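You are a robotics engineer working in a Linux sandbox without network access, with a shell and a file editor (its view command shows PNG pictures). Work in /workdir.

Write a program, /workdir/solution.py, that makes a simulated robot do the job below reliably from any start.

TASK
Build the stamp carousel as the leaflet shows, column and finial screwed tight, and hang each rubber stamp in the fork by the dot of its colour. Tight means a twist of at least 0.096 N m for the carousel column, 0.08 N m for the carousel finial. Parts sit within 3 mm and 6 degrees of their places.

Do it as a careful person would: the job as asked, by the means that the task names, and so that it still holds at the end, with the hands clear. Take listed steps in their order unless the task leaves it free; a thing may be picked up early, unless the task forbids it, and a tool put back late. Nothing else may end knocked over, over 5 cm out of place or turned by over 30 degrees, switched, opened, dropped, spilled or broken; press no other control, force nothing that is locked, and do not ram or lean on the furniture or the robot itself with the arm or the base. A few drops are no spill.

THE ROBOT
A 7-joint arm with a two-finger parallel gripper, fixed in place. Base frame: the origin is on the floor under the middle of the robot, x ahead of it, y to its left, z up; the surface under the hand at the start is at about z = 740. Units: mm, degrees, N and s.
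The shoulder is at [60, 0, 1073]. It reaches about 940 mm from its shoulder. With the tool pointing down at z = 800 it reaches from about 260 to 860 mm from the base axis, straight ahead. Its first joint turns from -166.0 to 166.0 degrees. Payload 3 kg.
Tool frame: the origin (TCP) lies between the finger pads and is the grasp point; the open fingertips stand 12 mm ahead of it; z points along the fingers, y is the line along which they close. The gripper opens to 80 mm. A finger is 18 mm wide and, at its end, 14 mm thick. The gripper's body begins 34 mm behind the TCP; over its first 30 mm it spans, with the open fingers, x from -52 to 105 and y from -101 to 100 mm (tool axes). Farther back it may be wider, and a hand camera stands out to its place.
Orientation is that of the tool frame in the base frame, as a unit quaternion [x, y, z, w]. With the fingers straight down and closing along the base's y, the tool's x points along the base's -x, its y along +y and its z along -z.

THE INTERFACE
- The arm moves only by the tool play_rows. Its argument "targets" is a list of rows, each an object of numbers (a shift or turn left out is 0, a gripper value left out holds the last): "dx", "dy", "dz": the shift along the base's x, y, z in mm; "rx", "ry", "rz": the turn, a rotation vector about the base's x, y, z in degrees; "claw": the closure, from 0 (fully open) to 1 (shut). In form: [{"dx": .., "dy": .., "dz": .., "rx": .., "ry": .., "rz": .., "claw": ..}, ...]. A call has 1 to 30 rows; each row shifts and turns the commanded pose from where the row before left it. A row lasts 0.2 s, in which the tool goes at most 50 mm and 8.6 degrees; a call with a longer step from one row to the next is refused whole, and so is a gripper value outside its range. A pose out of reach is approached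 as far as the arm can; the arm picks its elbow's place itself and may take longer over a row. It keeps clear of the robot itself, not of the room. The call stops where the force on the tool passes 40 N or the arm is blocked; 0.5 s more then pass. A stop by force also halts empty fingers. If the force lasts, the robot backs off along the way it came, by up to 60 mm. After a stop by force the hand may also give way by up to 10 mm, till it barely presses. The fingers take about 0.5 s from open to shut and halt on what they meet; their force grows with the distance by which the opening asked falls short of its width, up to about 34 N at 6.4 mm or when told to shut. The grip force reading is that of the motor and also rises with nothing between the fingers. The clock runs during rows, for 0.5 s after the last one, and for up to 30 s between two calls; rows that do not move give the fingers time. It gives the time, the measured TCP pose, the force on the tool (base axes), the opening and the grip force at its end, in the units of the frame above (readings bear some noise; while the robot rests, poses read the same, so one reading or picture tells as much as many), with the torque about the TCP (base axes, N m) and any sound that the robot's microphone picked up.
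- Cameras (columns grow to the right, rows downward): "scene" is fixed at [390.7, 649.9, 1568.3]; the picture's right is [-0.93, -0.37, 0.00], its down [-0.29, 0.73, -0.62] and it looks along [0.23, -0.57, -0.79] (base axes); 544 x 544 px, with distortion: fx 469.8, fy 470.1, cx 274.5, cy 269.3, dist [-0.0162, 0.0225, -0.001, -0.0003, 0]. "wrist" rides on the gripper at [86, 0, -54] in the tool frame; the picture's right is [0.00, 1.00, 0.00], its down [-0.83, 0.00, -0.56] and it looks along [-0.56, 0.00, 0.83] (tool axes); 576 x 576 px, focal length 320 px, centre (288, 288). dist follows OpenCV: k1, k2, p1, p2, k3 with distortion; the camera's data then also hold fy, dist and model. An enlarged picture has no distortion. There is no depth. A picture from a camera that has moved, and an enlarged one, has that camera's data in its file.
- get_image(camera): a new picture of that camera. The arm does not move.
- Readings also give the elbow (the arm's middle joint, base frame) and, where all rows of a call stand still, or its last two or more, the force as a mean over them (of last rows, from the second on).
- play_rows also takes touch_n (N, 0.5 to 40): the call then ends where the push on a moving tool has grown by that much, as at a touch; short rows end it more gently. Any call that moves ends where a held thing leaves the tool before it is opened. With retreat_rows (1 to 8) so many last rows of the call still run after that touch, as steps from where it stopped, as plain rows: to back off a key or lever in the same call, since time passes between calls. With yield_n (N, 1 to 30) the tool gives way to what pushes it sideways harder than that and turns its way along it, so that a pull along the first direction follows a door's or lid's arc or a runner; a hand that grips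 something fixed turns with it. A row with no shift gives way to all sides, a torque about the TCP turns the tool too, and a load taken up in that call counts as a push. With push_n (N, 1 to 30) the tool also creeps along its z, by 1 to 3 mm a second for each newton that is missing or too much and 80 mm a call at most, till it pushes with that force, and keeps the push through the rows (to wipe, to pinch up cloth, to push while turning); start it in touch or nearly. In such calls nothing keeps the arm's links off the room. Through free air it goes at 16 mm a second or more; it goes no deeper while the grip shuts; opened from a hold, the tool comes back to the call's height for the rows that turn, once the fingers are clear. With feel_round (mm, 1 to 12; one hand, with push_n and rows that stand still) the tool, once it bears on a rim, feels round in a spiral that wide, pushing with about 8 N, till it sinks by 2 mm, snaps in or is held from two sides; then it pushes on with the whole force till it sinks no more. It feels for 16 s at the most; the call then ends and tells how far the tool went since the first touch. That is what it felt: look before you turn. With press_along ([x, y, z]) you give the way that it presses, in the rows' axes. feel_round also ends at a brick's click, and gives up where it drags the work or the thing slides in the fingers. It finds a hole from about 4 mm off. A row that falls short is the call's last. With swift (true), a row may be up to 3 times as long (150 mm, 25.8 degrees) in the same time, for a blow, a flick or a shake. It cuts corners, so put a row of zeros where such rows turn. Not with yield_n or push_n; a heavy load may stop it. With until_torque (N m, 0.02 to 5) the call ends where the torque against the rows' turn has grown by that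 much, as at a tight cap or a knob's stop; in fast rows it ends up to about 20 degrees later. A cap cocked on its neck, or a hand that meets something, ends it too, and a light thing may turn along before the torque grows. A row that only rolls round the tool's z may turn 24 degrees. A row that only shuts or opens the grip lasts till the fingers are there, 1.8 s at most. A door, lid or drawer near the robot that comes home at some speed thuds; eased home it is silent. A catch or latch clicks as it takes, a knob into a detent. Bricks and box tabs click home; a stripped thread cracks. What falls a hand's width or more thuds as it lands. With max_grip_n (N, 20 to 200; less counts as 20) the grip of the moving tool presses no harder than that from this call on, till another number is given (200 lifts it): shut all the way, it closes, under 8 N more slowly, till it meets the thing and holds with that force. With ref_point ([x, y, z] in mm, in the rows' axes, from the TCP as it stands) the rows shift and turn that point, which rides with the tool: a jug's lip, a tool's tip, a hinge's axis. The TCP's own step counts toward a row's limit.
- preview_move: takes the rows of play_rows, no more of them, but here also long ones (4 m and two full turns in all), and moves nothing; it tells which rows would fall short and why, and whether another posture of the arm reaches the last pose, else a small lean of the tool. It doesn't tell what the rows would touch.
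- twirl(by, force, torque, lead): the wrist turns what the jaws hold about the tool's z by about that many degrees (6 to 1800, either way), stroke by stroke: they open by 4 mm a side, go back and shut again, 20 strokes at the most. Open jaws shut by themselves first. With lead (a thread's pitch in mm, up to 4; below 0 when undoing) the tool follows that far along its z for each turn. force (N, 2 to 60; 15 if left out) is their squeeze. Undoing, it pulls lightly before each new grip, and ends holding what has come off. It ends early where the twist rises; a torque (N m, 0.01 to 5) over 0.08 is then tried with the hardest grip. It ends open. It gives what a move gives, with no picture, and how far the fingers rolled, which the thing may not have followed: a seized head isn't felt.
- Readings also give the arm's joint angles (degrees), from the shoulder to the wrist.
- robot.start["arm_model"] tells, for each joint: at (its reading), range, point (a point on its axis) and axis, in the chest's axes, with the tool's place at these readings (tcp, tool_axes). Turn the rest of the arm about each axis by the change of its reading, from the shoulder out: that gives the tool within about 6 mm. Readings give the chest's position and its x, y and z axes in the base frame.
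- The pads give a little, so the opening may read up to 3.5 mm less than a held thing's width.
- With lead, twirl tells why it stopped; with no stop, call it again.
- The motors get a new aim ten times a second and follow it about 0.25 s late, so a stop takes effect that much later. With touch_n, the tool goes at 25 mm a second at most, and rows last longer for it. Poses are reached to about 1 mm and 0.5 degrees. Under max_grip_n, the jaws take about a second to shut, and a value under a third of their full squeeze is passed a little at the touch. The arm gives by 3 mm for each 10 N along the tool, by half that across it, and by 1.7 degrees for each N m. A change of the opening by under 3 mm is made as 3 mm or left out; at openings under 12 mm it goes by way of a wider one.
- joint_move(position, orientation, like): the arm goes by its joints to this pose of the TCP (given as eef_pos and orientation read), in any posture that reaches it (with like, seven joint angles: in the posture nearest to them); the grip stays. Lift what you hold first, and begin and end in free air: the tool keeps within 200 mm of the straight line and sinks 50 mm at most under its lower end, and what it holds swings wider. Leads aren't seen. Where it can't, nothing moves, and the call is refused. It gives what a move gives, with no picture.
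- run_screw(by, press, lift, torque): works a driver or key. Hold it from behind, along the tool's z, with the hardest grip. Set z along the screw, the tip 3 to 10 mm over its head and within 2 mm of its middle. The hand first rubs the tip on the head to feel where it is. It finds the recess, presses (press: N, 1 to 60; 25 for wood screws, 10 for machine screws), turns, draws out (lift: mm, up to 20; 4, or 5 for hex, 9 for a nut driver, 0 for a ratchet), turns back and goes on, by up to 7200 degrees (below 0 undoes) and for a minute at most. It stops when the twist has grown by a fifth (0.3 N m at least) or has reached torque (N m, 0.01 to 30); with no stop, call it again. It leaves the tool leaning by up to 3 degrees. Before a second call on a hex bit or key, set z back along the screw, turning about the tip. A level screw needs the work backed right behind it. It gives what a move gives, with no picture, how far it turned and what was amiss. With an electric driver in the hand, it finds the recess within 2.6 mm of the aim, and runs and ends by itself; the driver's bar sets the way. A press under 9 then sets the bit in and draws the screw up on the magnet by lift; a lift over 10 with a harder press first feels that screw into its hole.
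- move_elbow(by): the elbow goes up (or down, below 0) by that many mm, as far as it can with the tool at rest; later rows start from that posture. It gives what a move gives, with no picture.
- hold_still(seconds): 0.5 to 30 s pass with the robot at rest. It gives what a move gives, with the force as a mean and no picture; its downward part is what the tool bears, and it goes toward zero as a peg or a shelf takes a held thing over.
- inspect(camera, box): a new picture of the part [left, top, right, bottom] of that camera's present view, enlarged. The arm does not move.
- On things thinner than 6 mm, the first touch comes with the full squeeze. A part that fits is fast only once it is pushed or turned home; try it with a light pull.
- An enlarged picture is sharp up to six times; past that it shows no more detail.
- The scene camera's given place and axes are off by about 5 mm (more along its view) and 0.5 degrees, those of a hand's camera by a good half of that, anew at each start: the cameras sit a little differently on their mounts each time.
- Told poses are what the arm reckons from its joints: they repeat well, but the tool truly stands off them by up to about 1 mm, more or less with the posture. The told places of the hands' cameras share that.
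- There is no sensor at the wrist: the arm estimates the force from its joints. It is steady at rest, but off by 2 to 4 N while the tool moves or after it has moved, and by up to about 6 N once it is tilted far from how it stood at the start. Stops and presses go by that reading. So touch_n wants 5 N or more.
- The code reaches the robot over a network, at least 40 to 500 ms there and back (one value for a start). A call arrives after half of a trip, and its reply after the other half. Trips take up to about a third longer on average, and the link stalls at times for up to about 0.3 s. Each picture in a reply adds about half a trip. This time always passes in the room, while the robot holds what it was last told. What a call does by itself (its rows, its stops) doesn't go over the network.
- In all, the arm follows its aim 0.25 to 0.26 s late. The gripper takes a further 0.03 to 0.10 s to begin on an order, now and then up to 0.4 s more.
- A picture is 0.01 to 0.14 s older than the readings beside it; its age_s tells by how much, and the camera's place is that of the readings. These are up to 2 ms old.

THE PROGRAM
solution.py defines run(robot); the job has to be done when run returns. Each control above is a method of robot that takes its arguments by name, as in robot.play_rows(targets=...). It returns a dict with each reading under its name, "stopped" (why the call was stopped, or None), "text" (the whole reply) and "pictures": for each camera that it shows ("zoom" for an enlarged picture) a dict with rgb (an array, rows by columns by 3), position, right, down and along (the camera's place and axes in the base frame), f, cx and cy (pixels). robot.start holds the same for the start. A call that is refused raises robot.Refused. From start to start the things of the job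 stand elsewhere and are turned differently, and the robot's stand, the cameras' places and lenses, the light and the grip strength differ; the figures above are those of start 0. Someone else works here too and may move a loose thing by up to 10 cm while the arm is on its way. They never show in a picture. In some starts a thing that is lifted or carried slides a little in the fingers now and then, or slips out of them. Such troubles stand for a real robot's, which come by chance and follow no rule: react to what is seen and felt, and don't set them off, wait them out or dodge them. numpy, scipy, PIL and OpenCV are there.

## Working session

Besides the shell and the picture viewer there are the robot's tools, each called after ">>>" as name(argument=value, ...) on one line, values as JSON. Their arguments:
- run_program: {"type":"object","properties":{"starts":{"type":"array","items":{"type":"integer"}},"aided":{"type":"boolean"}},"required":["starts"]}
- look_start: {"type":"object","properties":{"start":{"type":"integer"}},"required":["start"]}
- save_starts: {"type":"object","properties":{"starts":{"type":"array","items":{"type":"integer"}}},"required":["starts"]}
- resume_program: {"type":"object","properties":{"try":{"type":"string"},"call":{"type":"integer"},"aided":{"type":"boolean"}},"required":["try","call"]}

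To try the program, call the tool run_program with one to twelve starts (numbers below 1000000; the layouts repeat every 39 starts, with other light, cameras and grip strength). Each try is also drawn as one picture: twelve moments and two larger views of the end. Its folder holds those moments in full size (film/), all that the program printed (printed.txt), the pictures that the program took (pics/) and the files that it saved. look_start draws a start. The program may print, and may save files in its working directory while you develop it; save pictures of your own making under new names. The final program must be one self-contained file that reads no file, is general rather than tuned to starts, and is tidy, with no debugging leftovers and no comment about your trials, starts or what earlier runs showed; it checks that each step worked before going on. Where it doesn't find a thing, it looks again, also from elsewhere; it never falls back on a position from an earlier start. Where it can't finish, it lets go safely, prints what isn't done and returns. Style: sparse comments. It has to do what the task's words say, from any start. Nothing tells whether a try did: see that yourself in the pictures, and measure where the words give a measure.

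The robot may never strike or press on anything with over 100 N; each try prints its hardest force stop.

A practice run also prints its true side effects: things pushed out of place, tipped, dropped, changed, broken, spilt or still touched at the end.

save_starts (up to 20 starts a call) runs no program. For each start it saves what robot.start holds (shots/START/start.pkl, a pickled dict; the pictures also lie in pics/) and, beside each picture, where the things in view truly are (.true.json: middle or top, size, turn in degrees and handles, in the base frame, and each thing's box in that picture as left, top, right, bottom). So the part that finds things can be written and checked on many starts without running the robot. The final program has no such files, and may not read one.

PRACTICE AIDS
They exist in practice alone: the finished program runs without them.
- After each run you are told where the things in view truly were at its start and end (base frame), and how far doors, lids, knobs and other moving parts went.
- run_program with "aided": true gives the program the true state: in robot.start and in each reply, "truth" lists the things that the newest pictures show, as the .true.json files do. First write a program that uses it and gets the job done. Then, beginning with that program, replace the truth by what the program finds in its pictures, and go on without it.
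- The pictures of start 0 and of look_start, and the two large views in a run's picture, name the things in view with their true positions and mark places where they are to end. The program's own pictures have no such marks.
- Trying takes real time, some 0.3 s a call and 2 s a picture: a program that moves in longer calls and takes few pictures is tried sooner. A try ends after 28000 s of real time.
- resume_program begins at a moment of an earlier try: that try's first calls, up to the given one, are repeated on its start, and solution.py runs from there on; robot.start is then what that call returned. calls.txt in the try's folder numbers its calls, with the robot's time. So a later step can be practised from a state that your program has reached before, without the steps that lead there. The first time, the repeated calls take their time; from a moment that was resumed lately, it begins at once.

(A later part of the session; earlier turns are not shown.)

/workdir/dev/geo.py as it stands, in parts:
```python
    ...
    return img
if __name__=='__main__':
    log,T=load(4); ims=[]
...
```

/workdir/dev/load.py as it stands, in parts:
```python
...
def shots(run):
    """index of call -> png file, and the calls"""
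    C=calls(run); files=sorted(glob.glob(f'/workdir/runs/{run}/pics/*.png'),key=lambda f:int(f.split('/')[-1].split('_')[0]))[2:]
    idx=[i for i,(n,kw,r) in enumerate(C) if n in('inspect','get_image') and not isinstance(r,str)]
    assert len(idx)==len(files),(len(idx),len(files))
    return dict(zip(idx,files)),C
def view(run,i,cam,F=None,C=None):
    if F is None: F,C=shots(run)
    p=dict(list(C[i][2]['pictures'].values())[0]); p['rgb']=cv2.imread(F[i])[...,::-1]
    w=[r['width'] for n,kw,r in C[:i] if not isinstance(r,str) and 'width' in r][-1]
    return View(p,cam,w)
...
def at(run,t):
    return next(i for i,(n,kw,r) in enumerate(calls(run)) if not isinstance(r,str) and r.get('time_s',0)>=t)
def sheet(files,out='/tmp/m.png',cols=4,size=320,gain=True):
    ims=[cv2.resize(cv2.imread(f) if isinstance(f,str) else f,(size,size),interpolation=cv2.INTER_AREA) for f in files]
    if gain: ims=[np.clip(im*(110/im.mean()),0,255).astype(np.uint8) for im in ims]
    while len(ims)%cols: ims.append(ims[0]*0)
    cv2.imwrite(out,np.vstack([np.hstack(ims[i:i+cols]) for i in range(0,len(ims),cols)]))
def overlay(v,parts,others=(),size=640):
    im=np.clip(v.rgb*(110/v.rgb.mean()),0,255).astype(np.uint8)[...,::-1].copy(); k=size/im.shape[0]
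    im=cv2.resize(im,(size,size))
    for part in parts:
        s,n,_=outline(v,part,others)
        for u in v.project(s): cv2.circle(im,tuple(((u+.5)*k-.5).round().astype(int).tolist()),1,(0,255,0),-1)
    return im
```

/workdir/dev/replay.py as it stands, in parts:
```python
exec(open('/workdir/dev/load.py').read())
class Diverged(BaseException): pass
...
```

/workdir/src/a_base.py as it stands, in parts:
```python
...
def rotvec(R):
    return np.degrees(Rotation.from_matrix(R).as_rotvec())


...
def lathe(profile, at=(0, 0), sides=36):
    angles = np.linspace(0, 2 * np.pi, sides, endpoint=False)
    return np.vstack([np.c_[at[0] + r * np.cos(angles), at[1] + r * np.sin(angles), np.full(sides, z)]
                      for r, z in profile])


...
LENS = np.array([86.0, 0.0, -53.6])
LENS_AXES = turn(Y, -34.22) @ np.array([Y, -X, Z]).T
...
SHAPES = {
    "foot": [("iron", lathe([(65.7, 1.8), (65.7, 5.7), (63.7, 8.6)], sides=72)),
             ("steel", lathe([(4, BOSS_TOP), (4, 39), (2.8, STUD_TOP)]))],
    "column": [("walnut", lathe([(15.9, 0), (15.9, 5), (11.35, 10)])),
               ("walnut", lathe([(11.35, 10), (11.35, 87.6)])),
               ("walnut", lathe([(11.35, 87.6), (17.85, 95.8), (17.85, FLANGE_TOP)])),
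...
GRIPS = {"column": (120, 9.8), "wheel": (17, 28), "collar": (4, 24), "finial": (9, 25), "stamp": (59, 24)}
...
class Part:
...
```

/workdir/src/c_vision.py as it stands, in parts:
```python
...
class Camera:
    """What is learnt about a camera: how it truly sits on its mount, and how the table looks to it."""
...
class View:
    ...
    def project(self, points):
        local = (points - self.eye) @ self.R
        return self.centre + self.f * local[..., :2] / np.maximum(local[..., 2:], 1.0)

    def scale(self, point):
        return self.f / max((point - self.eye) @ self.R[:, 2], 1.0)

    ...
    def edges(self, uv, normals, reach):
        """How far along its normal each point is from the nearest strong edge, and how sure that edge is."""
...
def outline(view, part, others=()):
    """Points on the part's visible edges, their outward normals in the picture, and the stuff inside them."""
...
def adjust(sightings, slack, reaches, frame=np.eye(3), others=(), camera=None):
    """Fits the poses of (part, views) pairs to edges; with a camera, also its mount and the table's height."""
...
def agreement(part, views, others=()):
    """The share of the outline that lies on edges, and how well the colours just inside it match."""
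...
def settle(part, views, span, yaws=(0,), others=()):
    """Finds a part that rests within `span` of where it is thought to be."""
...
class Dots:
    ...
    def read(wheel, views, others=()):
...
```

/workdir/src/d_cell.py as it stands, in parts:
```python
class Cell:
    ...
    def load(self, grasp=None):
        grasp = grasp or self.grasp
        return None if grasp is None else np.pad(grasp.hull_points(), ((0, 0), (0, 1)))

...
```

```bash
cd /workdir && grep -h "grasp \(column\|wheel\|collar\|finial\)" runs/012_start1/printed.txt runs/013_start{0,4,37}/printed.txt | cut -c1-100; grep -h "grasp finial" runs/013_start20/printed.txt | cut -c1-100 | head -6;  grep -h "grasp .* stamp" runs/013_start0/printed.txt | cut -c1-100 | head -14
```

```text
   grasp column 0.89 [-0.07  0.2   0.03] [ 0.02 -0.   -0.04]
   grasp column 0.8 [ 0.58  0.57 -0.02] [-0.01 -0.06 -0.09]
   grasp column 0.86 [ 0.09 -0.34  0.15] [-0.14  0.03  0.1 ]
   grasp column 0.89 [-0.07  0.57  0.06] [ 0.03 -0.71 -0.05]
   grasp column 0.91 [ 0.07  0.27 -0.31] [ 0.02  0.02 -0.04]
   grasp column 0.91 [ 0.63  0.56 -0.45] [-0.09  0.09  0.05]
   grasp wheel 0.93 [ 0.27 -0.44 -0.31] [-0.03 -0.14 -0.01]
   grasp wheel 0.96 [ 0.08 -0.23 -0.07] [ 0.07  0.12 -0.13]
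   grasp wheel 0.96 [ 0.23 -0.23  0.04] [ 0.09  0.09 -0.1 ]
   grasp wheel 0.9 [ 0.03 -0.41  0.34] [ 0.08  0.08 -0.14]
   grasp collar 0.88 [ 0.24  0.11 -0.08] [ 0.02  0.26 -0.  ]
   grasp collar 0.81 [ 0.51 -0.25  0.25] [-0.01  0.1  -0.01]
   grasp collar 0.86 [ 0.6  -0.52  0.21] [ 0.01  0.13 -0.01]
   grasp collar 0.81 [ 0.35 -0.26 -0.19] [ 0.03  0.11 -0.  ]
   grasp finial 0.85 [-1.56 -0.3   0.63] [-0.05 -1.69  0.02]
   grasp finial 0.87 [ 1.1   0.16 -0.03] [-0.02 -0.04  0.01]
   grasp finial 0.85 [ 0.45 -0.06  0.12] [0.   0.07 0.02]
   grasp finial 0.87 [ 0.18  0.03 -0.13] [ 0.02 -1.79  0.  ]
   grasp column 0.89 [ 0.56 -1.69 -0.42] [ 0.25  0.7  -0.17] lens [ 0.06 -0.42 -0.07] aim [-0.62  0.
   grasp column 0.93 [ 1.02 -0.1  -0.53] [ 0.    0.29 -0.06] lens [ 0.93 -0.09 -0.51] aim [-0.94 -0.
   grasp column 0.93 [ 1.06  0.01 -0.41] [-0.11 -0.    0.09] lens [ 1.05 -0.31 -0.4 ] aim [-0.36 -0.
   grasp column 0.89 [ 0.92  0.27 -0.22] [-0.1   0.16  0.08] lens [ 0.89  0.01 -0.18] aim [-0.89 -0.
   grasp wheel 0.91 [-0.3  -0.99  0.66] [-0.34  0.15 -0.01] lens [ 0.49 -0.47  0.41] aim [-0.96  0.2
   grasp wheel 0.9 [0.27 0.09 0.12] [-0.11  0.    0.  ] lens [0.24 0.1  0.12] aim [-0.77 -0.52  0.01
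   grasp wheel 0.9 [ 0.75  0.26 -0.19] [-0.04  0.04  0.06] lens [ 0.74  0.25 -0.18] aim [-0.5  -0.42
   grasp wheel 0.9 [0.62 0.11 0.33] [-0.04  0.1   0.03] lens [0.58 0.09 0.34] aim [-0.58 -0.09 -0.34
   grasp wheel 0.9 [0.7  0.07 0.24] [-0.1   0.05 -0.  ] lens [0.68 0.04 0.23] aim [-0.68 -0.04 -0.23
   grasp wheel 0.84 [ 0.59 -0.14 -0.1 ] [-0.14 -0.84  0.57] lens [ 1.03 -0.18 -0.01] aim [-1.03  0.1
   grasp collar 0.75 [-2.07 -0.62  1.27] [-0.13  0.66 -0.  ] lens [ 0.5  -0.04  0.09] aim [-0.6  -0.
   grasp collar 0.72 [-1.03 -0.31  0.23] [-0.06 -0.43  0.  ] lens [-0.21 -0.34 -0.25] aim [ 0.4   0.
   grasp collar 0.73 [-0.45  0.09 -0.03] [-0.   -0.11  0.  ] lens [-0.21  0.11 -0.18] aim [0.55 0.71
   grasp collar 0.8 [ 0.33 -0.04 -0.21] [-0.19 -0.01  0.01] lens [ 0.08 -0.08 -0.02] aim [-0.08  0.0
   grasp collar 0.77 [ 0.14 -0.22 -0.14] [-0.04 -0.01 -0.  ] lens [-0.   -0.21 -0.03] aim [0.   0.21
   grasp collar 0.74 [-0.38 -0.11 -0.09] [0.2  0.23 0.  ] lens [-0.29 -0.02 -0.05] aim [0.29 0.02 0.
   grasp finial 0.86 [-2.61 -0.3   0.96] [-0.25 -0.39 -0.  ] lens [ 0.7   0.14 -0.09] aim [-0.57 -0.
   grasp finial 0.86 [-0.22 -0.26 -0.07] [-0.21 -0.67 -0.01] lens [-0.22 -0.24  0.03] aim [ 0.14  0.
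   grasp finial 0.88 [-0.15 -0.17 -0.45] [-0.06 -0.69 -0.01] lens [-0.1  -0.2  -0.39] aim [0.07 0.77
   grasp finial 0.88 [ 0.06 -0.1   0.1 ] [-0.06 -0.35  0.01] lens [ 0.13 -0.09  0.15] aim [-0.13  0.
   grasp column 0.85 [-0.24  0.68 -0.11] [-0.15  0.95  0.19] lens [-0.6   0.27 -0.48] aim [ 0.41 -0.
   grasp column 0.85 [ 1.07  0.43 -0.21] [ 0.01 -0.49 -0.02] lens [ 0.89  0.32 -0.24] aim [-1.05 -0.
   grasp column 0.87 [ 1.23  0.25 -0.59] [-0.01  0.12 -0.05] lens [ 1.13  0.26 -0.37] aim [-1.07 -0.
   grasp column 0.83 [ 0.85  0.44 -0.24] [-0.03 -0.21  0.02] lens [ 1.14  0.33 -0.4 ] aim [-1.14 -0.
   grasp wheel 0.9 [-0.47  0.4   0.08] [0.12 0.02 0.97] lens [0.22 0.38 0.03] aim [-0.24 -0.51 -0.75
   grasp wheel 0.88 [-0.    0.41 -0.93] [ 0.04  0.05 -0.07] lens [-0.02  0.42 -0.93] aim [-0.79 -0.2
   grasp wheel 0.88 [ 0.36 -0.13 -0.23] [-0.01  0.03  0.  ] lens [ 0.36 -0.13 -0.24] aim [-0.    0.1
   grasp wheel 0.83 [0.56 0.09 0.27] [-0.05  0.07  0.19] lens [0.53 0.07 0.28] aim [-0.35  0.24  1.3
   grasp collar 0.91 [ 1.26  0.56 -0.15] [0.04 0.97 0.02] lens [0.42 0.44 0.37] aim [-0.45  0.15 -0.
   grasp collar 0.76 [-2.06 -0.33  2.04] [-0.11  1.1  -0.03] lens [ 0.3  -0.35  0.68] aim [-0.42  0.
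   grasp collar 0.83 [-0.4  -0.45  0.24] [ 0.21 -0.93  0.1 ] lens [ 0.27 -0.42 -0.07] aim [-0.09  0.
   grasp collar 0.75 [-0.08 -0.28 -0.02] [-0.   -0.22 -0.01] lens [ 0.33 -0.31  0.1 ] aim [0.17 0.08
   grasp finial 0.88 [-2.93 -0.12  1.  ] [-0.03 -1.57  0.01] lens [ 0.48 -0.21 -0.02] aim [-0.92 -0.
   grasp finial 0.86 [ 0.33 -0.46 -0.48] [-0.01 -1.14  0.01] lens [ 0.36 -0.47 -0.33] aim [-0.75 -0.
   grasp finial 0.86 [-0.29 -1.1   0.03] [-0.05 -0.96  0.01] lens [-0.23 -1.1   0.13] aim [ 0.04  1.
   grasp finial 0.88 [ 0.03 -0.36  0.76] [ 0.07 -1.59  0.01] lens [ 0.61 -0.35  0.53] aim [-0.61  0.
   grasp finial 0.88 [ 0.48 -0.4  -0.23] [ 0.05 -0.67 -0.01] lens [ 0.31 -0.38 -0.04] aim [-0.31  0.
   grasp column 0.91 [-0.11  0.11  0.11] [ 0.09 -0.33  0.13] lens [-0.3   0.02 -0.6 ] aim [-0.06  0.
   grasp column 0.89 [ 0.72 -0.6  -0.47] [ 0.2  -0.53  0.  ] lens [ 0.9  -0.12 -0.52] aim [-1.06 -0.
   grasp column 0.89 [ 0.73 -0.06 -0.72] [ 0.09 -0.18  0.08] lens [ 0.63 -0.06 -0.61] aim [-1.02 -0.
   grasp column 0.86 [ 0.25 -0.21 -0.13] [ 0.06 -0.39  0.05] lens [ 0.69 -0.2  -0.71] aim [-0.69  0.
   grasp finial 0.83 [-3.11 -0.14  2.12] [-0.1  -2.91  0.  ] lens [-0.02 -0.16 -0.16] aim [-0.39  1.
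   grasp finial 0.88 [ 0.22 -0.31  0.06] [ 0.04 -0.2   0.01] lens [ 0.21 -0.29  0.09] aim [-0.94  0.
   grasp finial 0.85 [-2.88 -0.22  1.28] [-0.17 -2.32  0.01] lens [ 0.07 -0.35 -0.22] aim [-0.72  1.
   grasp finial 0.87 [ 0.17 -0.6  -0.67] [ 0.09 -0.26  0.02] lens [ 0.27 -0.52 -0.36] aim [-1.01  0.
   grasp finial 0.85 [-2.89 -0.07  1.13] [-0.1  -2.59 -0.02] lens [-0.05 -0.11 -0.21] aim [-0.44 -0.
   grasp finial 0.88 [ 0.38 -0.77 -0.07] [-0.01 -0.16 -0.01] lens [ 0.42 -0.79 -0.07] aim [-0.11  0.
   grasp finial 0.86 [-2.5  -0.28  1.48] [-0.14 -1.49  0.01] lens [-0.1  -0.32 -0.02] aim [ 0.29 -0.
   grasp finial 0.87 [ 0.38 -0.7   0.2 ] [-0.01 -0.44  0.01] lens [ 0.31 -0.71  0.28] aim [-0.14  0.
   grasp finial 0.85 [-3.43 -0.05  1.15] [-0.06 -2.13 -0.01] lens [-0.54 -0.1  -0.1 ] aim [-0.07  0.
   grasp finial 0.87 [ 0.5  -0.51 -0.12] [ 0.07 -0.12 -0.01] lens [ 0.54 -0.5  -0.14] aim [-0.06  0.
   grasp finial 0.86 [-2.58 -0.05  1.23] [ 0.05 -1.45 -0.  ] lens [ 0.16 -0.14 -0.12] aim [-0.13  0.
   grasp finial 0.88 [ 0.54 -0.39 -0.31] [ 0.1 -0.1 -0. ] lens [ 0.4  -0.35 -0.25] aim [-0.3   0.91 
   grasp finial 0.86 [-2.73 -0.21  1.46] [-0.03 -1.61  0.  ] lens [-0.21 -0.21 -0.03] aim [ 0.31 -0.
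   grasp finial 0.87 [-0.06 -0.36 -0.4 ] [ 0.03 -0.78  0.  ] lens [-0.05 -0.35 -0.3 ] aim [-0.11  0.
   grasp finial 0.83 [-3.05  0.12  0.86] [-0.07 -2.45 -0.01] lens [-0.15  0.11 -0.47] aim [0.05 0.07
   grasp finial 0.88 [ 0.58 -0.36 -0.41] [ 0.04 -0.2   0.01] lens [ 0.59 -0.35 -0.4 ] aim [-0.6   0.
   grasp finial 0.85 [-3.21 -0.15  1.59] [ 0.05 -1.13  0.  ] lens [-0.31 -0.2  -0.07] aim [0.63 0.8 
   grasp finial 0.87 [0.14 0.28 0.03] [0.02 1.69 0.01] lens [ 0.05  0.31 -0.26] aim [-0.2  -0.1  -0.
   grasp finial 0.87 [-2.38 -0.18  0.92] [-0.15 -1.34 -0.02] lens [-0.06 -0.1  -0.47] aim [-0.17  0.
   grasp finial 0.87 [-0.7   0.68  0.23] [-0.04  0.88  0.02] lens [ 0.07  0.63 -0.25] aim [-0.25 -0.
   grasp finial 0.84 [-2.42 -0.21  1.06] [-0.04 -1.82  0.01] lens [-0.23 -0.2  -0.24] aim [ 0.02  0.
   grasp finial 0.88 [ 0.24 -0.6  -0.22] [ 0.   -0.3   0.01] lens [ 0.22 -0.61 -0.18] aim [-0.31  0.
   grasp finial 0.85 [-2.92 -0.14  1.26] [-0.07 -2.67 -0.01] lens [ 0.01 -0.16 -0.03] aim [-0.07  0.
   grasp finial 0.87 [ 0.24 -0.36  0.36] [ 0.03  0.14 -0.  ] lens [ 0.3  -0.35  0.31] aim [-0.56  0.
   grasp finial 0.85 [-2.71 -0.03  1.37] [-0.05 -1.67  0.01] lens [-0.27 -0.06  0.09] aim [-0.22  0.
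   grasp finial 0.88 [ 0.   -0.21 -0.25] [ 0.04 -0.12  0.  ] lens [-0.01 -0.21 -0.24] aim [-0.18 -0.
   grasp finial 0.86 [-3.05  0.07  0.91] [-0.05 -2.46  0.01] lens [-0.33  0.04 -0.26] aim [0.01 0.16
   grasp finial 0.87 [ 0.05 -0.31  0.28] [ 0.05 -0.16  0.02] lens [ 0.18 -0.31 -0.  ] aim [-0.39  0.
   grasp finial 0.86 [-2.96 -0.32  0.99] [-0.05 -1.79  0.02] lens [-0.19 -0.32 -0.33] aim [0.13 0.13
   grasp finial 0.87 [ 0.37 -0.34 -0.61] [-0.01 -0.12  0.  ] lens [ 0.22 -0.35 -0.54] aim [-0.06  0.
   grasp finial 0.84 [-2.55  0.11  1.45] [-0.06 -1.93 -0.  ] lens [-0.13  0.12  0.11] aim [ 0.    0.
   grasp finial 0.87 [ 0.34 -0.34 -0.04] [ 0.02 -0.48 -0.01] lens [ 0.3  -0.34  0.03] aim [-0.09  0.
   grasp finial 0.84 [-3.07 -0.11  1.26] [-0.07 -2.54 -0.01] lens [-0.15 -0.14 -0.12] aim [-0.09  0.
   grasp finial 0.87 [ 0.23 -0.31  0.07] [ 0.05 -0.17 -0.01] lens [ 0.41 -0.3  -0.07] aim [-0.32  0.
   grasp finial 0.86 [-2.72 -0.32  0.77] [-0.06 -1.58  0.  ] lens [-0.24 -0.27 -0.54] aim [0.13 0.67
   grasp finial 0.87 [ 0.19 -0.11 -0.1 ] [-0.05 -0.82 -0.  ] lens [ 0.23 -0.13 -0.01] aim [-0.41  0.
   grasp finial 0.85 [-2.39 -0.32  0.95] [-0.   -1.62 -0.01] lens [ 0.08 -0.28 -0.23] aim [ 0.33  0.
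   grasp finial 0.87 [ 0.27 -0.29 -0.28] [-0.01 -0.78  0.  ] lens [ 0.29 -0.3  -0.2 ] aim [-0.43  0.
   grasp finial 0.85 [-2.93  0.1   0.89] [-0.1  -2.53 -0.02] lens [-0.27  0.07 -0.25] aim [ 0.3  -0.
   grasp finial 0.88 [ 0.17 -0.37 -0.16] [ 0.01 -0.17  0.01] lens [ 0.16 -0.38 -0.09] aim [ 0.32  0.
   grasp finial 0.86 [-2.64 -0.21  1.15] [-0.1  -1.47  0.  ] lens [-0.13 -0.23 -0.3 ] aim [-0.14  0.
   grasp finial 0.87 [ 0.42 -0.32 -0.15] [ 0.05 -0.25 -0.  ] lens [ 0.38 -0.31 -0.12] aim [-0.47  0.
   grasp finial 0.84 [-2.67  0.01  1.52] [-0.1  -2.79  0.01] lens [-0.28 -0.02  0.13] aim [ 0.08  0.
   grasp finial 0.88 [ 0.68 -0.36  0.07] [0.03 0.09 0.01] lens [ 0.63 -0.35  0.05] aim [-0.39  0.01 
   grasp finial 0.86 [-2.82 -0.19  1.22] [-0.05 -1.46 -0.01] lens [-0.28 -0.18 -0.21] aim [0.15 0.23
   grasp finial 0.88 [ 0.04 -0.44 -0.03] [ 0.04 -0.19 -0.  ] lens [-0.06 -0.46  0.03] aim [-0.28  0.
   grasp finial 0.85 [-2.7  -0.15  0.88] [-0.12 -1.15 -0.01] lens [-0.16 -0.21 -0.54] aim [-0.41  0.
   grasp finial 0.87 [0.21 0.38 0.06] [ 0.02  1.46 -0.01] lens [ 0.04  0.42 -0.16] aim [-0.43 -0.68 
   grasp finial 0.87 [-2.35 -0.27  1.32] [-0.   -1.68  0.01] lens [-0.1  -0.26 -0.1 ] aim [ 0.04  0.
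   grasp finial 0.88 [ 0.1  -0.34 -0.13] [ 0.03 -0.88  0.02] lens [ 0.18 -0.34 -0.06] aim [-0.13  0.
   grasp finial 0.87 [-3.25 -0.16  1.29] [-0.12 -1.74  0.  ] lens [-0.14 -0.17 -0.07] aim [-0.02  0.
   grasp finial 0.87 [0.09 0.26 0.  ] [-0.    1.61  0.  ] lens [ 0.11  0.27 -0.31] aim [-0.29  0.13 
   grasp finial 0.83 [-2.78 -0.09  1.11] [-0.11 -2.24  0.  ] lens [-0.17 -0.13 -0.08] aim [0.31 0.45
   grasp finial 0.88 [ 0.68 -0.3  -0.2 ] [ 0.02 -0.24  0.01] lens [ 0.67 -0.3  -0.17] aim [-0.31 -0.
   grasp finial 0.86 [-2.5  -0.25  1.27] [-0.11 -1.57  0.01] lens [ 0.1  -0.29 -0.12] aim [-0.26  0.
   grasp finial 0.87 [ 0.17 -0.35 -0.09] [ 0.04 -0.73 -0.  ] lens [ 0.19 -0.33 -0.01] aim [-0.25  0.
   grasp finial 0.86 [-3.26 -0.48  1.7 ] [-0.16 -0.55 -0.  ] lens [ 0.06 -0.17 -0.18] aim [-0.29  0.
   grasp finial 0.88 [ 0.05 -0.18 -0.48] [-0.03 -0.53 -0.02] lens [-0.2  -0.16 -0.23] aim [-0.06  0.
   grasp finial 0.85 [-2.74 -0.62  1.28] [-0.06 -1.22  0.03] lens [-0.29 -0.31  0.03] aim [0.05 0.29
   grasp finial 0.86 [ 0.39 -0.4  -0.36] [-0.04 -0.4   0.02] lens [ 0.24 -0.35 -0.22] aim [-0.12 -0.
   grasp finial 0.86 [-2.7  -0.07  1.22] [-0.07 -1.07 -0.01] lens [ 0.11  0.26 -0.06] aim [-0.12 -0.
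   grasp finial 0.86 [ 0.28 -0.44 -0.48] [-0.05 -0.27 -0.02] lens [-0.02 -0.42 -0.23] aim [-0.3   0.
   grasp purple stamp 0.81 [-1.66 -0.65  1.88] [-0.62  0.26  0.19] lens [ 0.15 -0.67  0.26] aim [-0.
   grasp purple stamp 0.94 [-0.9  -0.33 -0.38] [ 0.16 -1.12 -0.03] lens [-0.31 -0.09 -0.14] aim [ 0.
   grasp white stamp 0.85 [-1.53 -0.02  1.26] [-0.46 -0.04 -0.  ] lens [-0.24  0.16 -0.09] aim [ 0.6
   grasp white stamp 0.84 [-0.42 -0.59 -0.05] [ 0.16 -0.13 -0.22] lens [-0.34 -0.41 -0.09] aim [0.21
   grasp white stamp 0.85 [-0.21 -0.29 -0.13] [ 0.05 -0.83  0.06] lens [ 0.28 -0.22  0.04] aim [-0.0
   grasp white stamp 0.7 [-0.4  -0.65 -0.04] [ 0.2  -0.32  0.23] lens [-0.27 -0.4   0.08] aim [-0.07
   grasp red stamp 0.81 [-1.64  0.55  1.25] [-1.28  0.25  0.14] lens [ 0.63 -0.    0.14] aim [ 0.02 
   grasp red stamp 0.89 [ 0.04 -0.27 -0.4 ] [ 0.03 -0.28 -0.02] lens [-0.03 -0.21 -0.22] aim [ 0.07 
   grasp red stamp 0.93 [-0.92 -0.3   0.14] [ 0.15 -0.61 -0.14] lens [-0.26 -0.14  0.08] aim [-0.47 
   grasp red stamp 0.75 [-0.67  0.14 -0.37] [ 0.01 -0.27  0.62] lens [-0.4   0.15 -0.3 ] aim [0.1  0
   grasp orange stamp 0.82 [-1.79 -0.99  2.01] [-0.33  0.05 -0.63] lens [ 0.58 -0.68  0.38] aim [ 0.
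   grasp orange stamp 0.8 [-0.09 -0.28 -0.05] [ 0.09 -0.05 -0.29] lens [-0.21 -0.19  0.05] aim [ 0.7
   grasp orange stamp 0.96 [-0.65 -0.56 -0.07] [ 0.04 -0.78 -0.21] lens [ 0.   -0.5  -0.02] aim [ 0.
   grasp orange stamp 0.79 [-0.65 -0.21 -0.21] [ 0.11 -0.36  0.04] lens [-0.48 -0.05 -0.09] aim [ 0.
```

```bash
cd /workdir && cat > /tmp/a.py <<'E'
exec(open('/workdir/dev/load.py').read())
D=pickle.load(open('dev/fits013.pkl','rb'))
import sys
def study(kind,profile=None,runs=('013_start0','013_start20','013_start37','013_start4')):
    if profile: SHAPES[kind][0]=(SHAPES[kind][0][0],lathe(profile))
    for run in runs:
        mount,tone,table,fits=D[run]
        cam=Camera(); cam.mount=mount; cam.table_tone=tone
        F,C=shots(run)
        n=0
        for call,k,col,p,R,idx,held in fits:
            if k!=kind or not (len(idx)>=3 and p[2]>800): continue
            V=[view(run,i,cam,F,C) for i in idx]
            part=Part(kind,col); part.p,part.R=p,R
            adjust([(part,V)],[3,3,4,3,3,5],[2,1.5,1,.7,.6,.6])
            zs,gs,ws=[],[],[]
            for v in V:
                s,nn,st=outline(v,part); sc=v.scale(part.middle)
                g,sure=v.edges(v.project(s),nn,1.0*sc)
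                zs+=list(((s-part.p)@part.R)[:,2]); gs+=list(g/sc); ws+=list(sure)
            zs,gs,ws=map(np.array,(zs,gs,ws))
            print(run,call,part.p-[0,0,table],' '.join(f'{a}:{np.median(gs[m]):+.2f}({m.sum()})' for a in range(0,32,4) for m in [(zs>=a-.1)&(zs<a+3.9)&(ws>.5)] if m.sum()>3))
study('finial'); study('collar')
mount,tone,table,fits=D['013_start0']
cam=Camera(); cam.mount=mount; cam.table_tone=tone
F,C=shots('013_start0')
ims=[]
for call,k,col,p,R,idx,held in fits:
    if k=='finial' and (held or p[2]>800):
        part=Part(k); part.p,part.R=p,R
        ims.append(overlay(view('013_start0',idx[-1],cam,F,C),[part]))
sheet(ims[-4:],cols=2,size=560,gain=False)
E
python3 /tmp/a.py
```

```text
013_start0 281 [659.52 100.59 173.65] 0:+0.04(97) 4:+0.10(12) 8:+0.23(13) 12:-0.03(39) 16:+0.29(14) 20:-0.07(79)
013_start0 304 [658.97 101.31 166.96] 0:+0.07(96) 4:-0.07(13) 8:+0.17(14) 12:-0.12(41) 16:+0.46(14) 20:+0.17(79)
013_start4 238 [571.88 430.6  173.69] 0:+0.00(99) 4:+0.11(13) 8:+0.03(17) 12:+0.11(36) 16:+0.13(15) 20:-0.13(79)
013_start4 261 [571.89 430.69 167.11] 0:+0.07(100) 4:+0.08(13) 8:+0.04(13) 12:+0.11(37) 16:+0.11(15) 20:+0.03(81)
013_start0 213 [659.3  100.98 157.89] 4:+0.02(212) 8:+0.00(74)
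013_start4 197 [571.94 430.39 158.01] 4:+0.07(213) 8:+0.05(73)
```

View /tmp/m.png

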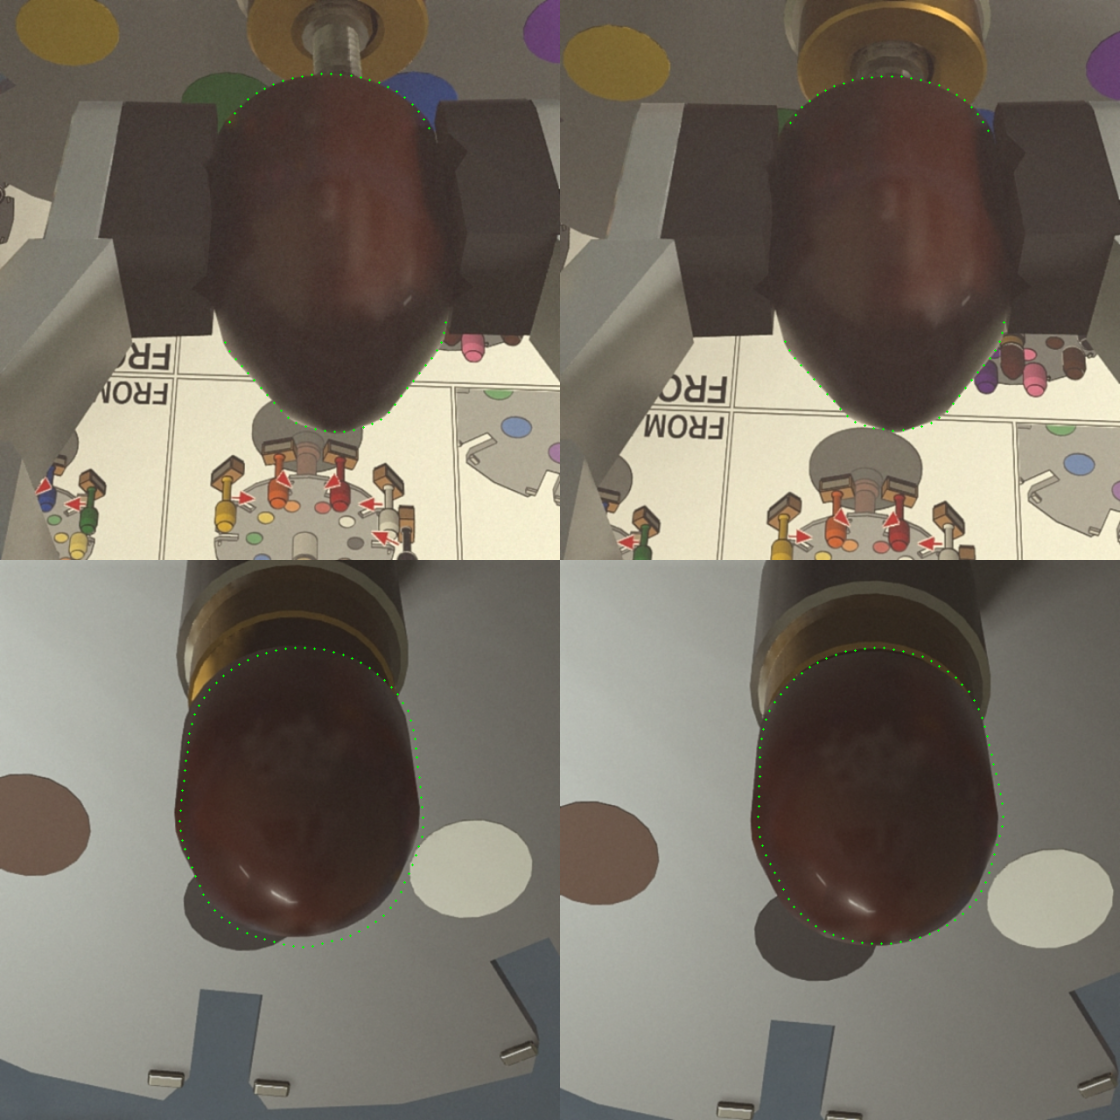

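```bash
cd /workdir && cat > /tmp/a.py <<'E'
exec(open('/workdir/dev/load.py').read())
D=pickle.load(open('dev/fits013.pkl','rb'))
def cases(kind):
    out=[]
    for run in ('013_start0','013_start20','013_start37','013_start4'):
        mount,tone,table,fits=D[run]
        cam=Camera(); cam.mount=mount; cam.table_tone=tone
        F,C=shots(run); n=0
        for j,(call,k,col,p,R,idx,held) in enumerate(fits):
            if k==kind and held and not fits[j-1][6] and fits[j-1][1]==kind and fits[j-1][3][2]<745 and n<3:
                n+=1
                pre=Part(k,col); pre.p,pre.R=fits[j-1][3].copy(),fits[j-1][4]
                v0=view(run,fits[j-1][5][0],cam,F,C); v1=view(run,idx[0],cam,F,C)
                pre.p[2]=table
                settle(pre,[v0],2)
                local=(pre.p-v0.hand_p)@v0.hand_R; local[1]=0
                part=pre.at(v1.hand_p+v1.hand_R@local, v1.hand_R@v0.hand_R.T@pre.R)
                out.append((run,pre,v0,part,v1))
    return out
def gaps(part,v,top=32,step=2):
    s,nn,st=outline(v,part); sc=v.scale(part.middle)
    g,sure=v.edges(v.project(s),nn,1.3*sc); zs=((s-part.p)@part.R)[:,2]; g=g/sc
    return ' '.join(f'{a}:{np.median(g[m]):+.2f}' for a in range(0,top,step) for m in [(zs>=a-.1)&(zs<a+step-.1)&(sure>.5)] if m.sum()>1)
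if __name__=='__main__':
  for run,pre,v0,part,v1 in cases('finial'):
    print(run,'pre ',gaps(pre,v0)); print(run,'held',gaps(part,v1))
E
python3 /tmp/a.py; grep -o '"name": "carousel finial"[^}]*' shots/20/pics/000_scene.true.json
```

```text
013_start0 pre  0:-0.69 2:-0.03 4:-0.37 6:-0.47 8:-0.25 10:-0.15 12:-0.13 14:-0.11 16:-0.02 18:-0.04 20:-0.04 22:-0.03 24:-0.03 26:-0.05 28:-0.02
013_start0 held 0:-1.03 20:+0.74 22:-0.09 24:+0.63 26:+0.07 28:-0.06
013_start20 pre  0:-0.14 2:+0.06 4:-0.37 6:-0.21 8:-0.13 10:-0.13 12:-0.06 14:+0.06 16:-0.12 18:-0.17 20:+0.04 22:-0.18 24:-0.09 26:-0.08 28:-0.14 30:-0.05
013_start20 held 0:-0.78 22:-0.02 24:+0.03 26:+0.07 28:-0.24
013_start20 pre  0:-0.08 2:+0.07 4:+0.03 6:-0.32 8:-0.10 10:-0.02 12:-0.03 14:+0.01 16:+0.08 18:-0.18 20:+0.09 22:-0.25 24:-0.13 26:-0.07 28:-0.11 30:-0.01
013_start20 held 0:-0.83 20:+0.29 22:+0.05 24:+0.45 26:+0.25 28:-0.08 30:-0.00
013_start20 pre  0:-0.13 2:+0.03 4:+0.04 6:-0.31 8:-0.15 10:-0.07 12:-0.06 14:+0.02 16:+0.02 18:-0.24 20:+0.06 22:-0.37 24:-0.14 26:-0.12 28:-0.17 30:-0.08
013_start20 held 0:-0.83 22:+0.16 24:+0.17 26:+0.14 28:-0.18
013_start37 pre  0:-0.08 2:+0.06 4:-0.09 6:-0.15 10:-0.01 12:-0.03 14:+0.03 16:+0.07 18:-0.07 20:+0.00 22:-0.01 24:-0.16 26:-0.14 28:-0.20 30:-0.12
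013_start37 held 0:-0.60 22:-0.07 24:-0.12 26:-0.16 28:-0.26
013_start37 pre  0:-0.07 2:-0.01 4:-0.01 6:-0.17 8:-0.06 10:-0.07 12:-0.07 14:-0.04 16:-0.03 18:-0.13 20:-0.21 22:-0.13 24:-0.50 26:-0.31 28:-0.43
013_start37 held 0:-0.65 20:-0.17 22:-0.16 24:-0.31 26:-0.32 28:-0.44
013_start37 pre  0:-0.04 2:-0.08 4:-0.02 6:-0.22 8:-0.18 10:-0.07 12:-0.01 14:-0.11 16:-0.12 18:-0.26 20:-0.20 22:-0.23 24:-0.45 26:-0.44 28:-0.54
013_start37 held 0:-0.56 20:-0.27 22:-0.35 24:-0.44 26:-0.47 28:-0.67
013_start4 pre  0:-0.29 2:-0.05 4:-0.01 6:-0.41 8:-0.28 10:-0.14 12:-0.10 14:-0.01 16:+0.02 18:-0.11 20:-0.20 22:-0.17 24:-0.09 26:-0.03 28:-0.03 30:+0.09
013_start4 held 0:-0.96 20:+0.01 22:+0.07 24:-0.05 26:+0.02 28:-0.00 30:+0.08
"name": "carousel finial", "centre": [431.0, 590.0, 755.0], "size": [25.0, 25.0, 30.0], "yaw": 51.0, "tilt": 0, "foot_top_z": [740.0, 770.0], "box": [214, 393, 229, 411]
```

```bash
cd /workdir && cat > /tmp/b.py <<'E'
exec(open('/tmp/a.py').read().split("if __name__")[0])
K=cases('finial')
for prof in ([(10.9,0),(11.7,1.2),(12.45,15.4),(10.4,21.9),(4.9,28),(1,29.85)],[(10.3,0),(11.6,1.5),(12.45,15.4),(10.4,21.9),(4.9,28),(1,29.85)],[(11.1,0),(12.5,15.4),(10.4,21.9),(4.9,28),(1,29.85)]):
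    SHAPES['finial'][0]=('walnut',lathe(prof))
    print(prof)
    for run,pre,v0,part,v1 in K[:2]+K[4:5]+K[-1:]:
        t=part.at(part.p); adjust([(t,[v1])],[3,.6,3,.7,4,.7],[3,2,1.5,1,.7,.6,.6],frame=v1.hand_R)
        print(run,'pre ',gaps(pre,v0,20)); print('   held',gaps(part,v1),(t.p-part.p)@v1.hand_R,rotvec(t.R@part.R.T)@v1.hand_R, agreement(t,[v1])[0])
for kind in ('collar','stamp'):
    for run,pre,v0,part,v1 in cases(kind):
        t=part.at(part.p); adjust([(t,[v1])],[3,.6,3,.7,4,.7],[3,2,1.5,1,.7,.6,.6],frame=v1.hand_R)
        print(kind,run,(t.p-part.p)@v1.hand_R,rotvec(t.R@part.R.T)@v1.hand_R, round(agreement(t,[v1])[0],2))
E
python3 /tmp/b.py
```

```text
[(10.9, 0), (11.7, 1.2), (12.45, 15.4), (10.4, 21.9), (4.9, 28), (1, 29.85)]
013_start0 pre  0:+0.07 2:+0.52 4:+0.38 6:-0.18 8:-0.02 10:+0.04 12:-0.03 14:-0.08 16:-0.02 18:+0.01
   held 0:-0.41 20:+0.82 22:+0.62 24:+0.22 26:+0.81 28:+0.15 [-0.7  -0.6   0.13] [-0.17  0.86  0.02] 0.8616518460787259
013_start20 pre  0:+0.44 2:+0.63 4:+0.05 6:+0.05 8:+0.15 10:+0.12 12:+0.06 14:+0.03 16:+0.01 18:-0.10
   held 0:-0.20 20:+0.24 22:+0.15 24:-0.09 26:+0.18 28:+0.01 [-0.58 -0.3   0.34] [-0.16  0.71  0.01] 0.8615384615384616
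013_start37 pre  0:+0.47 2:+0.64 4:+0.36 6:+0.36 8:+0.14 10:+0.20 12:+0.11 14:+0.04 16:+0.08 18:-0.03
   held 0:+0.03 20:+0.04 22:+0.03 24:-0.01 26:-0.00 28:-0.08 [ 0.02  0.01 -0.04] [-0.13 -0.39  0.01] 0.841336099918072
013_start4 pre  0:+0.27 2:+0.52 4:+0.46 6:+0.04 8:-0.00 10:+0.04 12:+0.02 14:-0.03 16:+0.07 18:-0.04
   held 0:-0.34 22:+0.13 24:+0.15 26:+0.13 28:+0.18 [-0.62  0.08  0.06] [ 0.   -0.04  0.01] 0.873015873015873
[(10.3, 0), (11.6, 1.5), (12.45, 15.4), (10.4, 21.9), (4.9, 28), (1, 29.85)]
013_start0 pre  0:+0.16 2:+0.66 4:+0.46 6:-0.12 8:-0.00 10:+0.04 12:-0.03 14:-0.10 16:-0.02 18:+0.01
   held 0:-0.06 20:+0.82 22:+0.62 24:+0.22 26:+0.81 28:+0.15 [ 0.44 -0.66 -0.23] [-0.17  1.52  0.04] 0.860079538077116
013_start20 pre  0:+0.72 2:+0.73 4:+0.68 6:+0.12 8:+0.20 10:+0.10 12:+0.11 14:+0.04 16:+0.01 18:-0.10
   held 0:+0.18 20:+0.24 22:+0.15 24:-0.09 26:+0.18 28:+0.01 [ 0.6  -0.3  -0.09] [-0.18  1.01  0.01] 0.8709677419354839
013_start37 pre  0:+0.53 2:+0.45 4:+0.51 6:+0.42 8:+0.26 10:+0.23 12:+0.13 14:+0.06 16:+0.08 18:-0.03
   held 0:+0.36 20:+0.04 22:+0.03 24:-0.01 26:-0.00 28:-0.08 [ 1.21  0.01 -0.44] [-0.14  0.23 -0.01] 0.8261333592236042
013_start4 pre  0:+0.45 2:+0.63 4:+0.58 6:-0.00 8:+0.05 10:+0.08 12:+0.05 14:-0.03 16:+0.07 18:-0.04
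   held 0:+0.04 22:+0.13 24:+0.15 26:+0.13 28:+0.18 [ 0.53  0.06 -0.34] [0.01 0.34 0.01] 0.8709677419354839
[(11.1, 0), (12.5, 15.4), (10.4, 21.9), (4.9, 28), (1, 29.85)]
013_start0 pre  0:-0.38 2:+0.93 4:+0.83 8:+0.16 10:+0.14 12:+0.04 14:-0.12 16:-0.05 18:-0.01
   held 0:-0.47 20:+0.83 22:+0.14 24:+0.22 26:+0.21 28:+0.17 [-1.15 -0.6   0.24] [-0.12  0.41  0.01] 0.7800978667595807
013_start20 pre  0:+0.33 2:+1.04 4:+0.94 6:+0.32 8:+0.35 10:+0.29 12:+0.12 14:-0.01 16:-0.03 18:-0.12
   held 0:-0.30 20:+0.40 22:-0.06 24:-0.09 26:+0.18 28:+0.01 [-1.05 -0.32  0.47] [-0.11  0.28 -0.  ] 0.7910447761194029
013_start37 pre  0:+0.35 2:+0.76 4:+0.68 6:+0.69 8:+0.47 10:+0.34 12:+0.17 14:+0.02 16:+0.05 18:-0.05
   held 0:-0.13 20:+0.04 22:+0.03 24:-0.01 26:+0.00 28:-0.08 [-0.41  0.01  0.1 ] [-0.12 -0.67  0.01] 0.7755331361995024
013_start4 pre  0:+0.64 2:+0.91 4:+0.85 6:+0.19 8:+0.24 10:+0.17 12:+0.10 14:-0.08 16:+0.03 18:-0.06
   held 0:-0.48 22:+0.13 24:+0.15 26:+0.13 28:+0.18 [-1.07  0.09  0.18] [-0.02 -0.42  0.02] 0.7761194029850746
collar 013_start0 [-0.42 -0.57  0.3 ] [-0.1   0.13 -0.  ] 0.71
collar 013_start4 [ 0.7   0.11 -0.33] [0.07 0.44 0.03] 0.91
stamp 013_start0 [-0.09 -0.02  0.53] [-0.53  0.31 -0.08] 0.82
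stamp 013_start0 [-0.38  0.01 -0.28] [-0.46 -1.   -0.55] 0.91
stamp 013_start0 [ 0.03  0.47 -0.09] [-1.26  0.3  -0.19] 0.81
stamp 013_start20 [ 0.21  0.57 -0.13] [-0.84  0.19 -0.18] 0.93
stamp 013_start4 [-0.11  0.22  0.21] [ 0.    0.11 -0.31] 0.94
stamp 013_start4 [ 0.22 -0.92 -0.21] [0.68 0.09 0.49] 0.88
```

```bash
cd /workdir && grep -h "label" runs/012_start1/printed.txt runs/013_start*/printed.txt | python3 -c "
import sys,re
rows=[]
for l in sys.stdin:
    m=re.match(r'\s+label (\w+) stamp (\S+) (\S+)? ?\[(.*)\]',l)
    if m and m.group(3): rows.append((float(m.group(3))-float(m.group(2)),m.group(1),m.group(2),m.group(3),m.group(4)))
for r in sorted(rows): print('%.2f'%r[0],*r[1:])
"; sed -n 1,200p runs/013_start0/printed.txt | grep -A18 "hang the white" | cut -c1-150
```

```text
0.14 blue -0.11 0.03 -0.02  0.44  0.9 
0.15 yellow -0.09 0.06 -0.01  0.43  0.9 
0.20 green -0.1 0.1 -0.1   0.42  0.9 
0.20 green -0.13 0.07 -0.11 -0.27  0.96
0.21 red -0.13 0.08 0.11 0.41 0.9 
0.22 orange -0.13 0.09 -0.23  0.36  0.9 
0.24 black -0.18 0.06 -0.02  0.42  0.91
0.25 pink -0.2 0.05 -0.04  0.43  0.9 
0.59 green -0.39 0.2 -0.01  0.63  0.78
0.66 red -0.25 0.41 0.12 0.61 0.78
0.66 orange -0.23 0.43 -0.05  0.62  0.78
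0.69 orange -0.32 0.37 -0.02  0.43  0.9 
0.69 purple -0.29 0.4 -0.03  0.62  0.78
0.69 yellow -0.26 0.43 -0.06  0.62  0.78
0.70 black -0.29 0.41 0.28 0.56 0.78
0.71 green -0.4 0.31 0.3  0.55 0.78
0.73 blue -0.29 0.44 0.12 0.61 0.78
0.74 purple -0.39 0.35 -0.02  0.43  0.9 
0.74 yellow -0.29 0.45 -0.03  0.43  0.9 
0.77 red -0.32 0.45 0.09 0.42 0.9 
0.80 blue -0.31 0.49 0.09 0.43 0.9 
0.82 black -0.32 0.5 0.2  0.38 0.9 
0.84 green -0.43 0.41 0.2  0.38 0.9 
0.87 green -0.44 0.43 -0.    0.44  0.9 
0.90 pink -0.46 0.44 -0.23  0.36  0.9 
1.14 pink -0.41 0.73 -0.36  0.51  0.78
1.15 brown -0.41 0.74 -0.02  0.62  0.78
1.15 purple -0.49 0.66 -0.03  0.43  0.9 
1.18 brown -0.41 0.77 -0.03  0.62  0.79
1.19 blue -0.44 0.75 -0.33  0.53  0.78
1.25 blue -0.48 0.77 -0.23  0.36  0.9 
1.26 brown -0.46 0.8 -0.01  0.42  0.91
1.31 purple -0.5 0.81 -0.04  0.62  0.78
1.37 white -0.37 1.0 -0.04  0.62  0.78
1.39 white -0.41 0.98 -0.04  0.61  0.79
1.44 white -0.46 0.98 -0.01  0.42  0.91
== hang the white stamp at 832.4
   fetch white stamp [ 643.37 -193.5   740.79] {'spin': 0, 'lean': 0, 'slant': 0}
   refind white stamp 0.96 0.79 [ 641.79 -193.16  740.79] [-1.58  0.33 -0.  ]
   label white stamp -0.46 0.98 [-0.01  0.42  0.91]
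   refind white stamp 0.78 0.3 [ 640.98 -191.82  740.79] [-0.81  1.34 -0.  ]
   label white stamp -0.41 0.98 [-0.04  0.61  0.79]
   refind white stamp 0.78 0.35 [ 640.95 -191.94  740.79] [-0.03 -0.12 -0.  ]
   label white stamp -0.37 1.0 [-0.04  0.62  0.78]
   grasp white stamp 0.85 [-1.53 -0.02  1.26] [-0.46 -0.04 -0.  ] lens [-0.24  0.16 -0.09] aim [ 0.63 -0.16  0.  ]
   grasp white stamp 0.84 [-0.42 -0.59 -0.05] [ 0.16 -0.13 -0.22] lens [-0.34 -0.41 -0.09] aim [0.21 1.03 0.28]
   wheel 0.94 [ 0.67 -2.15  0.17] [ 0.38 -0.06 -0.19] [-0. -0.  1.]
   grasp white stamp 0.85 [-0.21 -0.29 -0.13] [ 0.05 -0.83  0.06] lens [ 0.28 -0.22  0.04] aim [-0.08  0.56 -0.16]
   wheel 0.91 [-0.12 -0.11 -0.31] [ 0.06 -0.09 -0.01] [-0. -0.  1.]
   grasp white stamp 0.7 [-0.4  -0.65 -0.04] [ 0.2  -0.32  0.23] lens [-0.27 -0.4   0.08] aim [-0.07  0.48 -0.01]
   wheel 0.8 [-0.32  0.17 -0.  ] [-0.08 -0.14  0.87] [-0.01 -0.    1.  ]
   wheel 0.83 [-0.43  0.09  0.4 ] [ 0.05  0.24 -0.19] [-0. -0.  1.]
   hung white stamp 0.7 [-0.59 -0.93  0.06] [-0.22 -0.05 -0.26]
== hang the red stamp at 874.5
   fetch red stamp [ 590.49 -111.46  740.79] {'spin': -15, 'lean': 0, 'slant': 0}
```

```bash
cd /workdir && cat > /tmp/c.py <<'E'
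exec(open('/workdir/dev/load.py').read())
D=pickle.load(open('dev/fits013.pkl','rb'))
for run in D:
    mount,tone,table,fits=D[run]
    cam=Camera(); cam.mount=mount; cam.table_tone=tone
    F,C=shots(run); out={}
    for call,k,col,p,R,idx,held in fits:
        if held:
            r=list(C[idx[0]][2]['pictures'].values())[0]
            ax=Rotation.from_matrix(np.array([r[k] for k in ("right","down","along")]).T).as_matrix()
            hR=ax@LENS_AXES.T; hp=np.array(r['position'])-hR@LENS
            c=(p+R[:,2]*GRIPS[k][0]-hp)@hR
            if abs(c[1])<5: out.setdefault(k,[]).append(c[1])
    print(run,mount)
    for k,v in out.items(): print('  ',k,np.round(v[:14],2))
r=C[5][2]; print({k:v for k,v in r.items() if k!='text'}); print(C[4][2]['orientation'],C[4][2]['eef_pos'])
E
python3 /tmp/c.py | cut -c1-700
```

```text
013_start0 [-4.98  0.75  1.95  0.12  0.38  0.3 ]
   column [-0.64 -0.56 -0.55 -0.55]
   stamp [-0.61 -0.67 -0.66 -0.67 -0.68 -0.7  -0.77 -0.78 -0.78 -0.76 -0.65 -0.63 -0.64 -0.67]
   wheel [-0.63 -0.67 -0.67 -0.67 -0.67 -0.67]
   collar [-0.62 -0.59 -0.61 -0.56 -0.54 -0.59]
   finial [-0.49 -0.53 -0.49 -0.49]
013_start4 [-0.8   0.74  1.33 -0.09 -0.12  0.13]
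   column [-0.09  0.05  0.09  0.12]
   stamp [0.12 0.17 0.04]
   wheel [0.06 0.07 0.06 0.07]
   collar [0.11 0.13 0.12 0.14]
   finial [0.08 0.09 0.1  0.1  0.1 ]
013_start20 [-1.21 -1.   -2.19  0.02  0.08 -0.15]
   column [-0.44 -0.38 -0.34 -0.4 ]
   stamp [-0.43 -0.44]
   finial [-0.34 -0.36 -0.32 -0.37 -0.34 -0.36 -0.34 -0.37 -0.31 -0.4  -0.4  -0.4  -0.33 -0.42]
013_start37 [-0.89 -0.68 -1.74  0.2  -0.1  -0.38]
   column [ 0.04 -0.12 -0.11 -0.08]
   finial [ 0.01 -0.    0.11  0.05  0.02  0.03  0.02  0.03  0.03  0.04  0.1   0.09  0.    0.01]
{'stopped': None, 'taken': '', 'pictures': {'wrist': {'position': array([ 135.4,  353.5, 1194.9]), 'right': array([-0.98,  0.2 ,  0.  ]), 'down': array([0.18, 0.88, 0.44]), 'along': array([ 0.09,  0.43, -0.9 ]), 'f': 320.2, 'cx': 288.0, 'cy': 288.0, 'age_s': 0.029}}}
[-0.629, 0.774, -0.042, -0.053] [151.4, 430.2, 1129.9]
```

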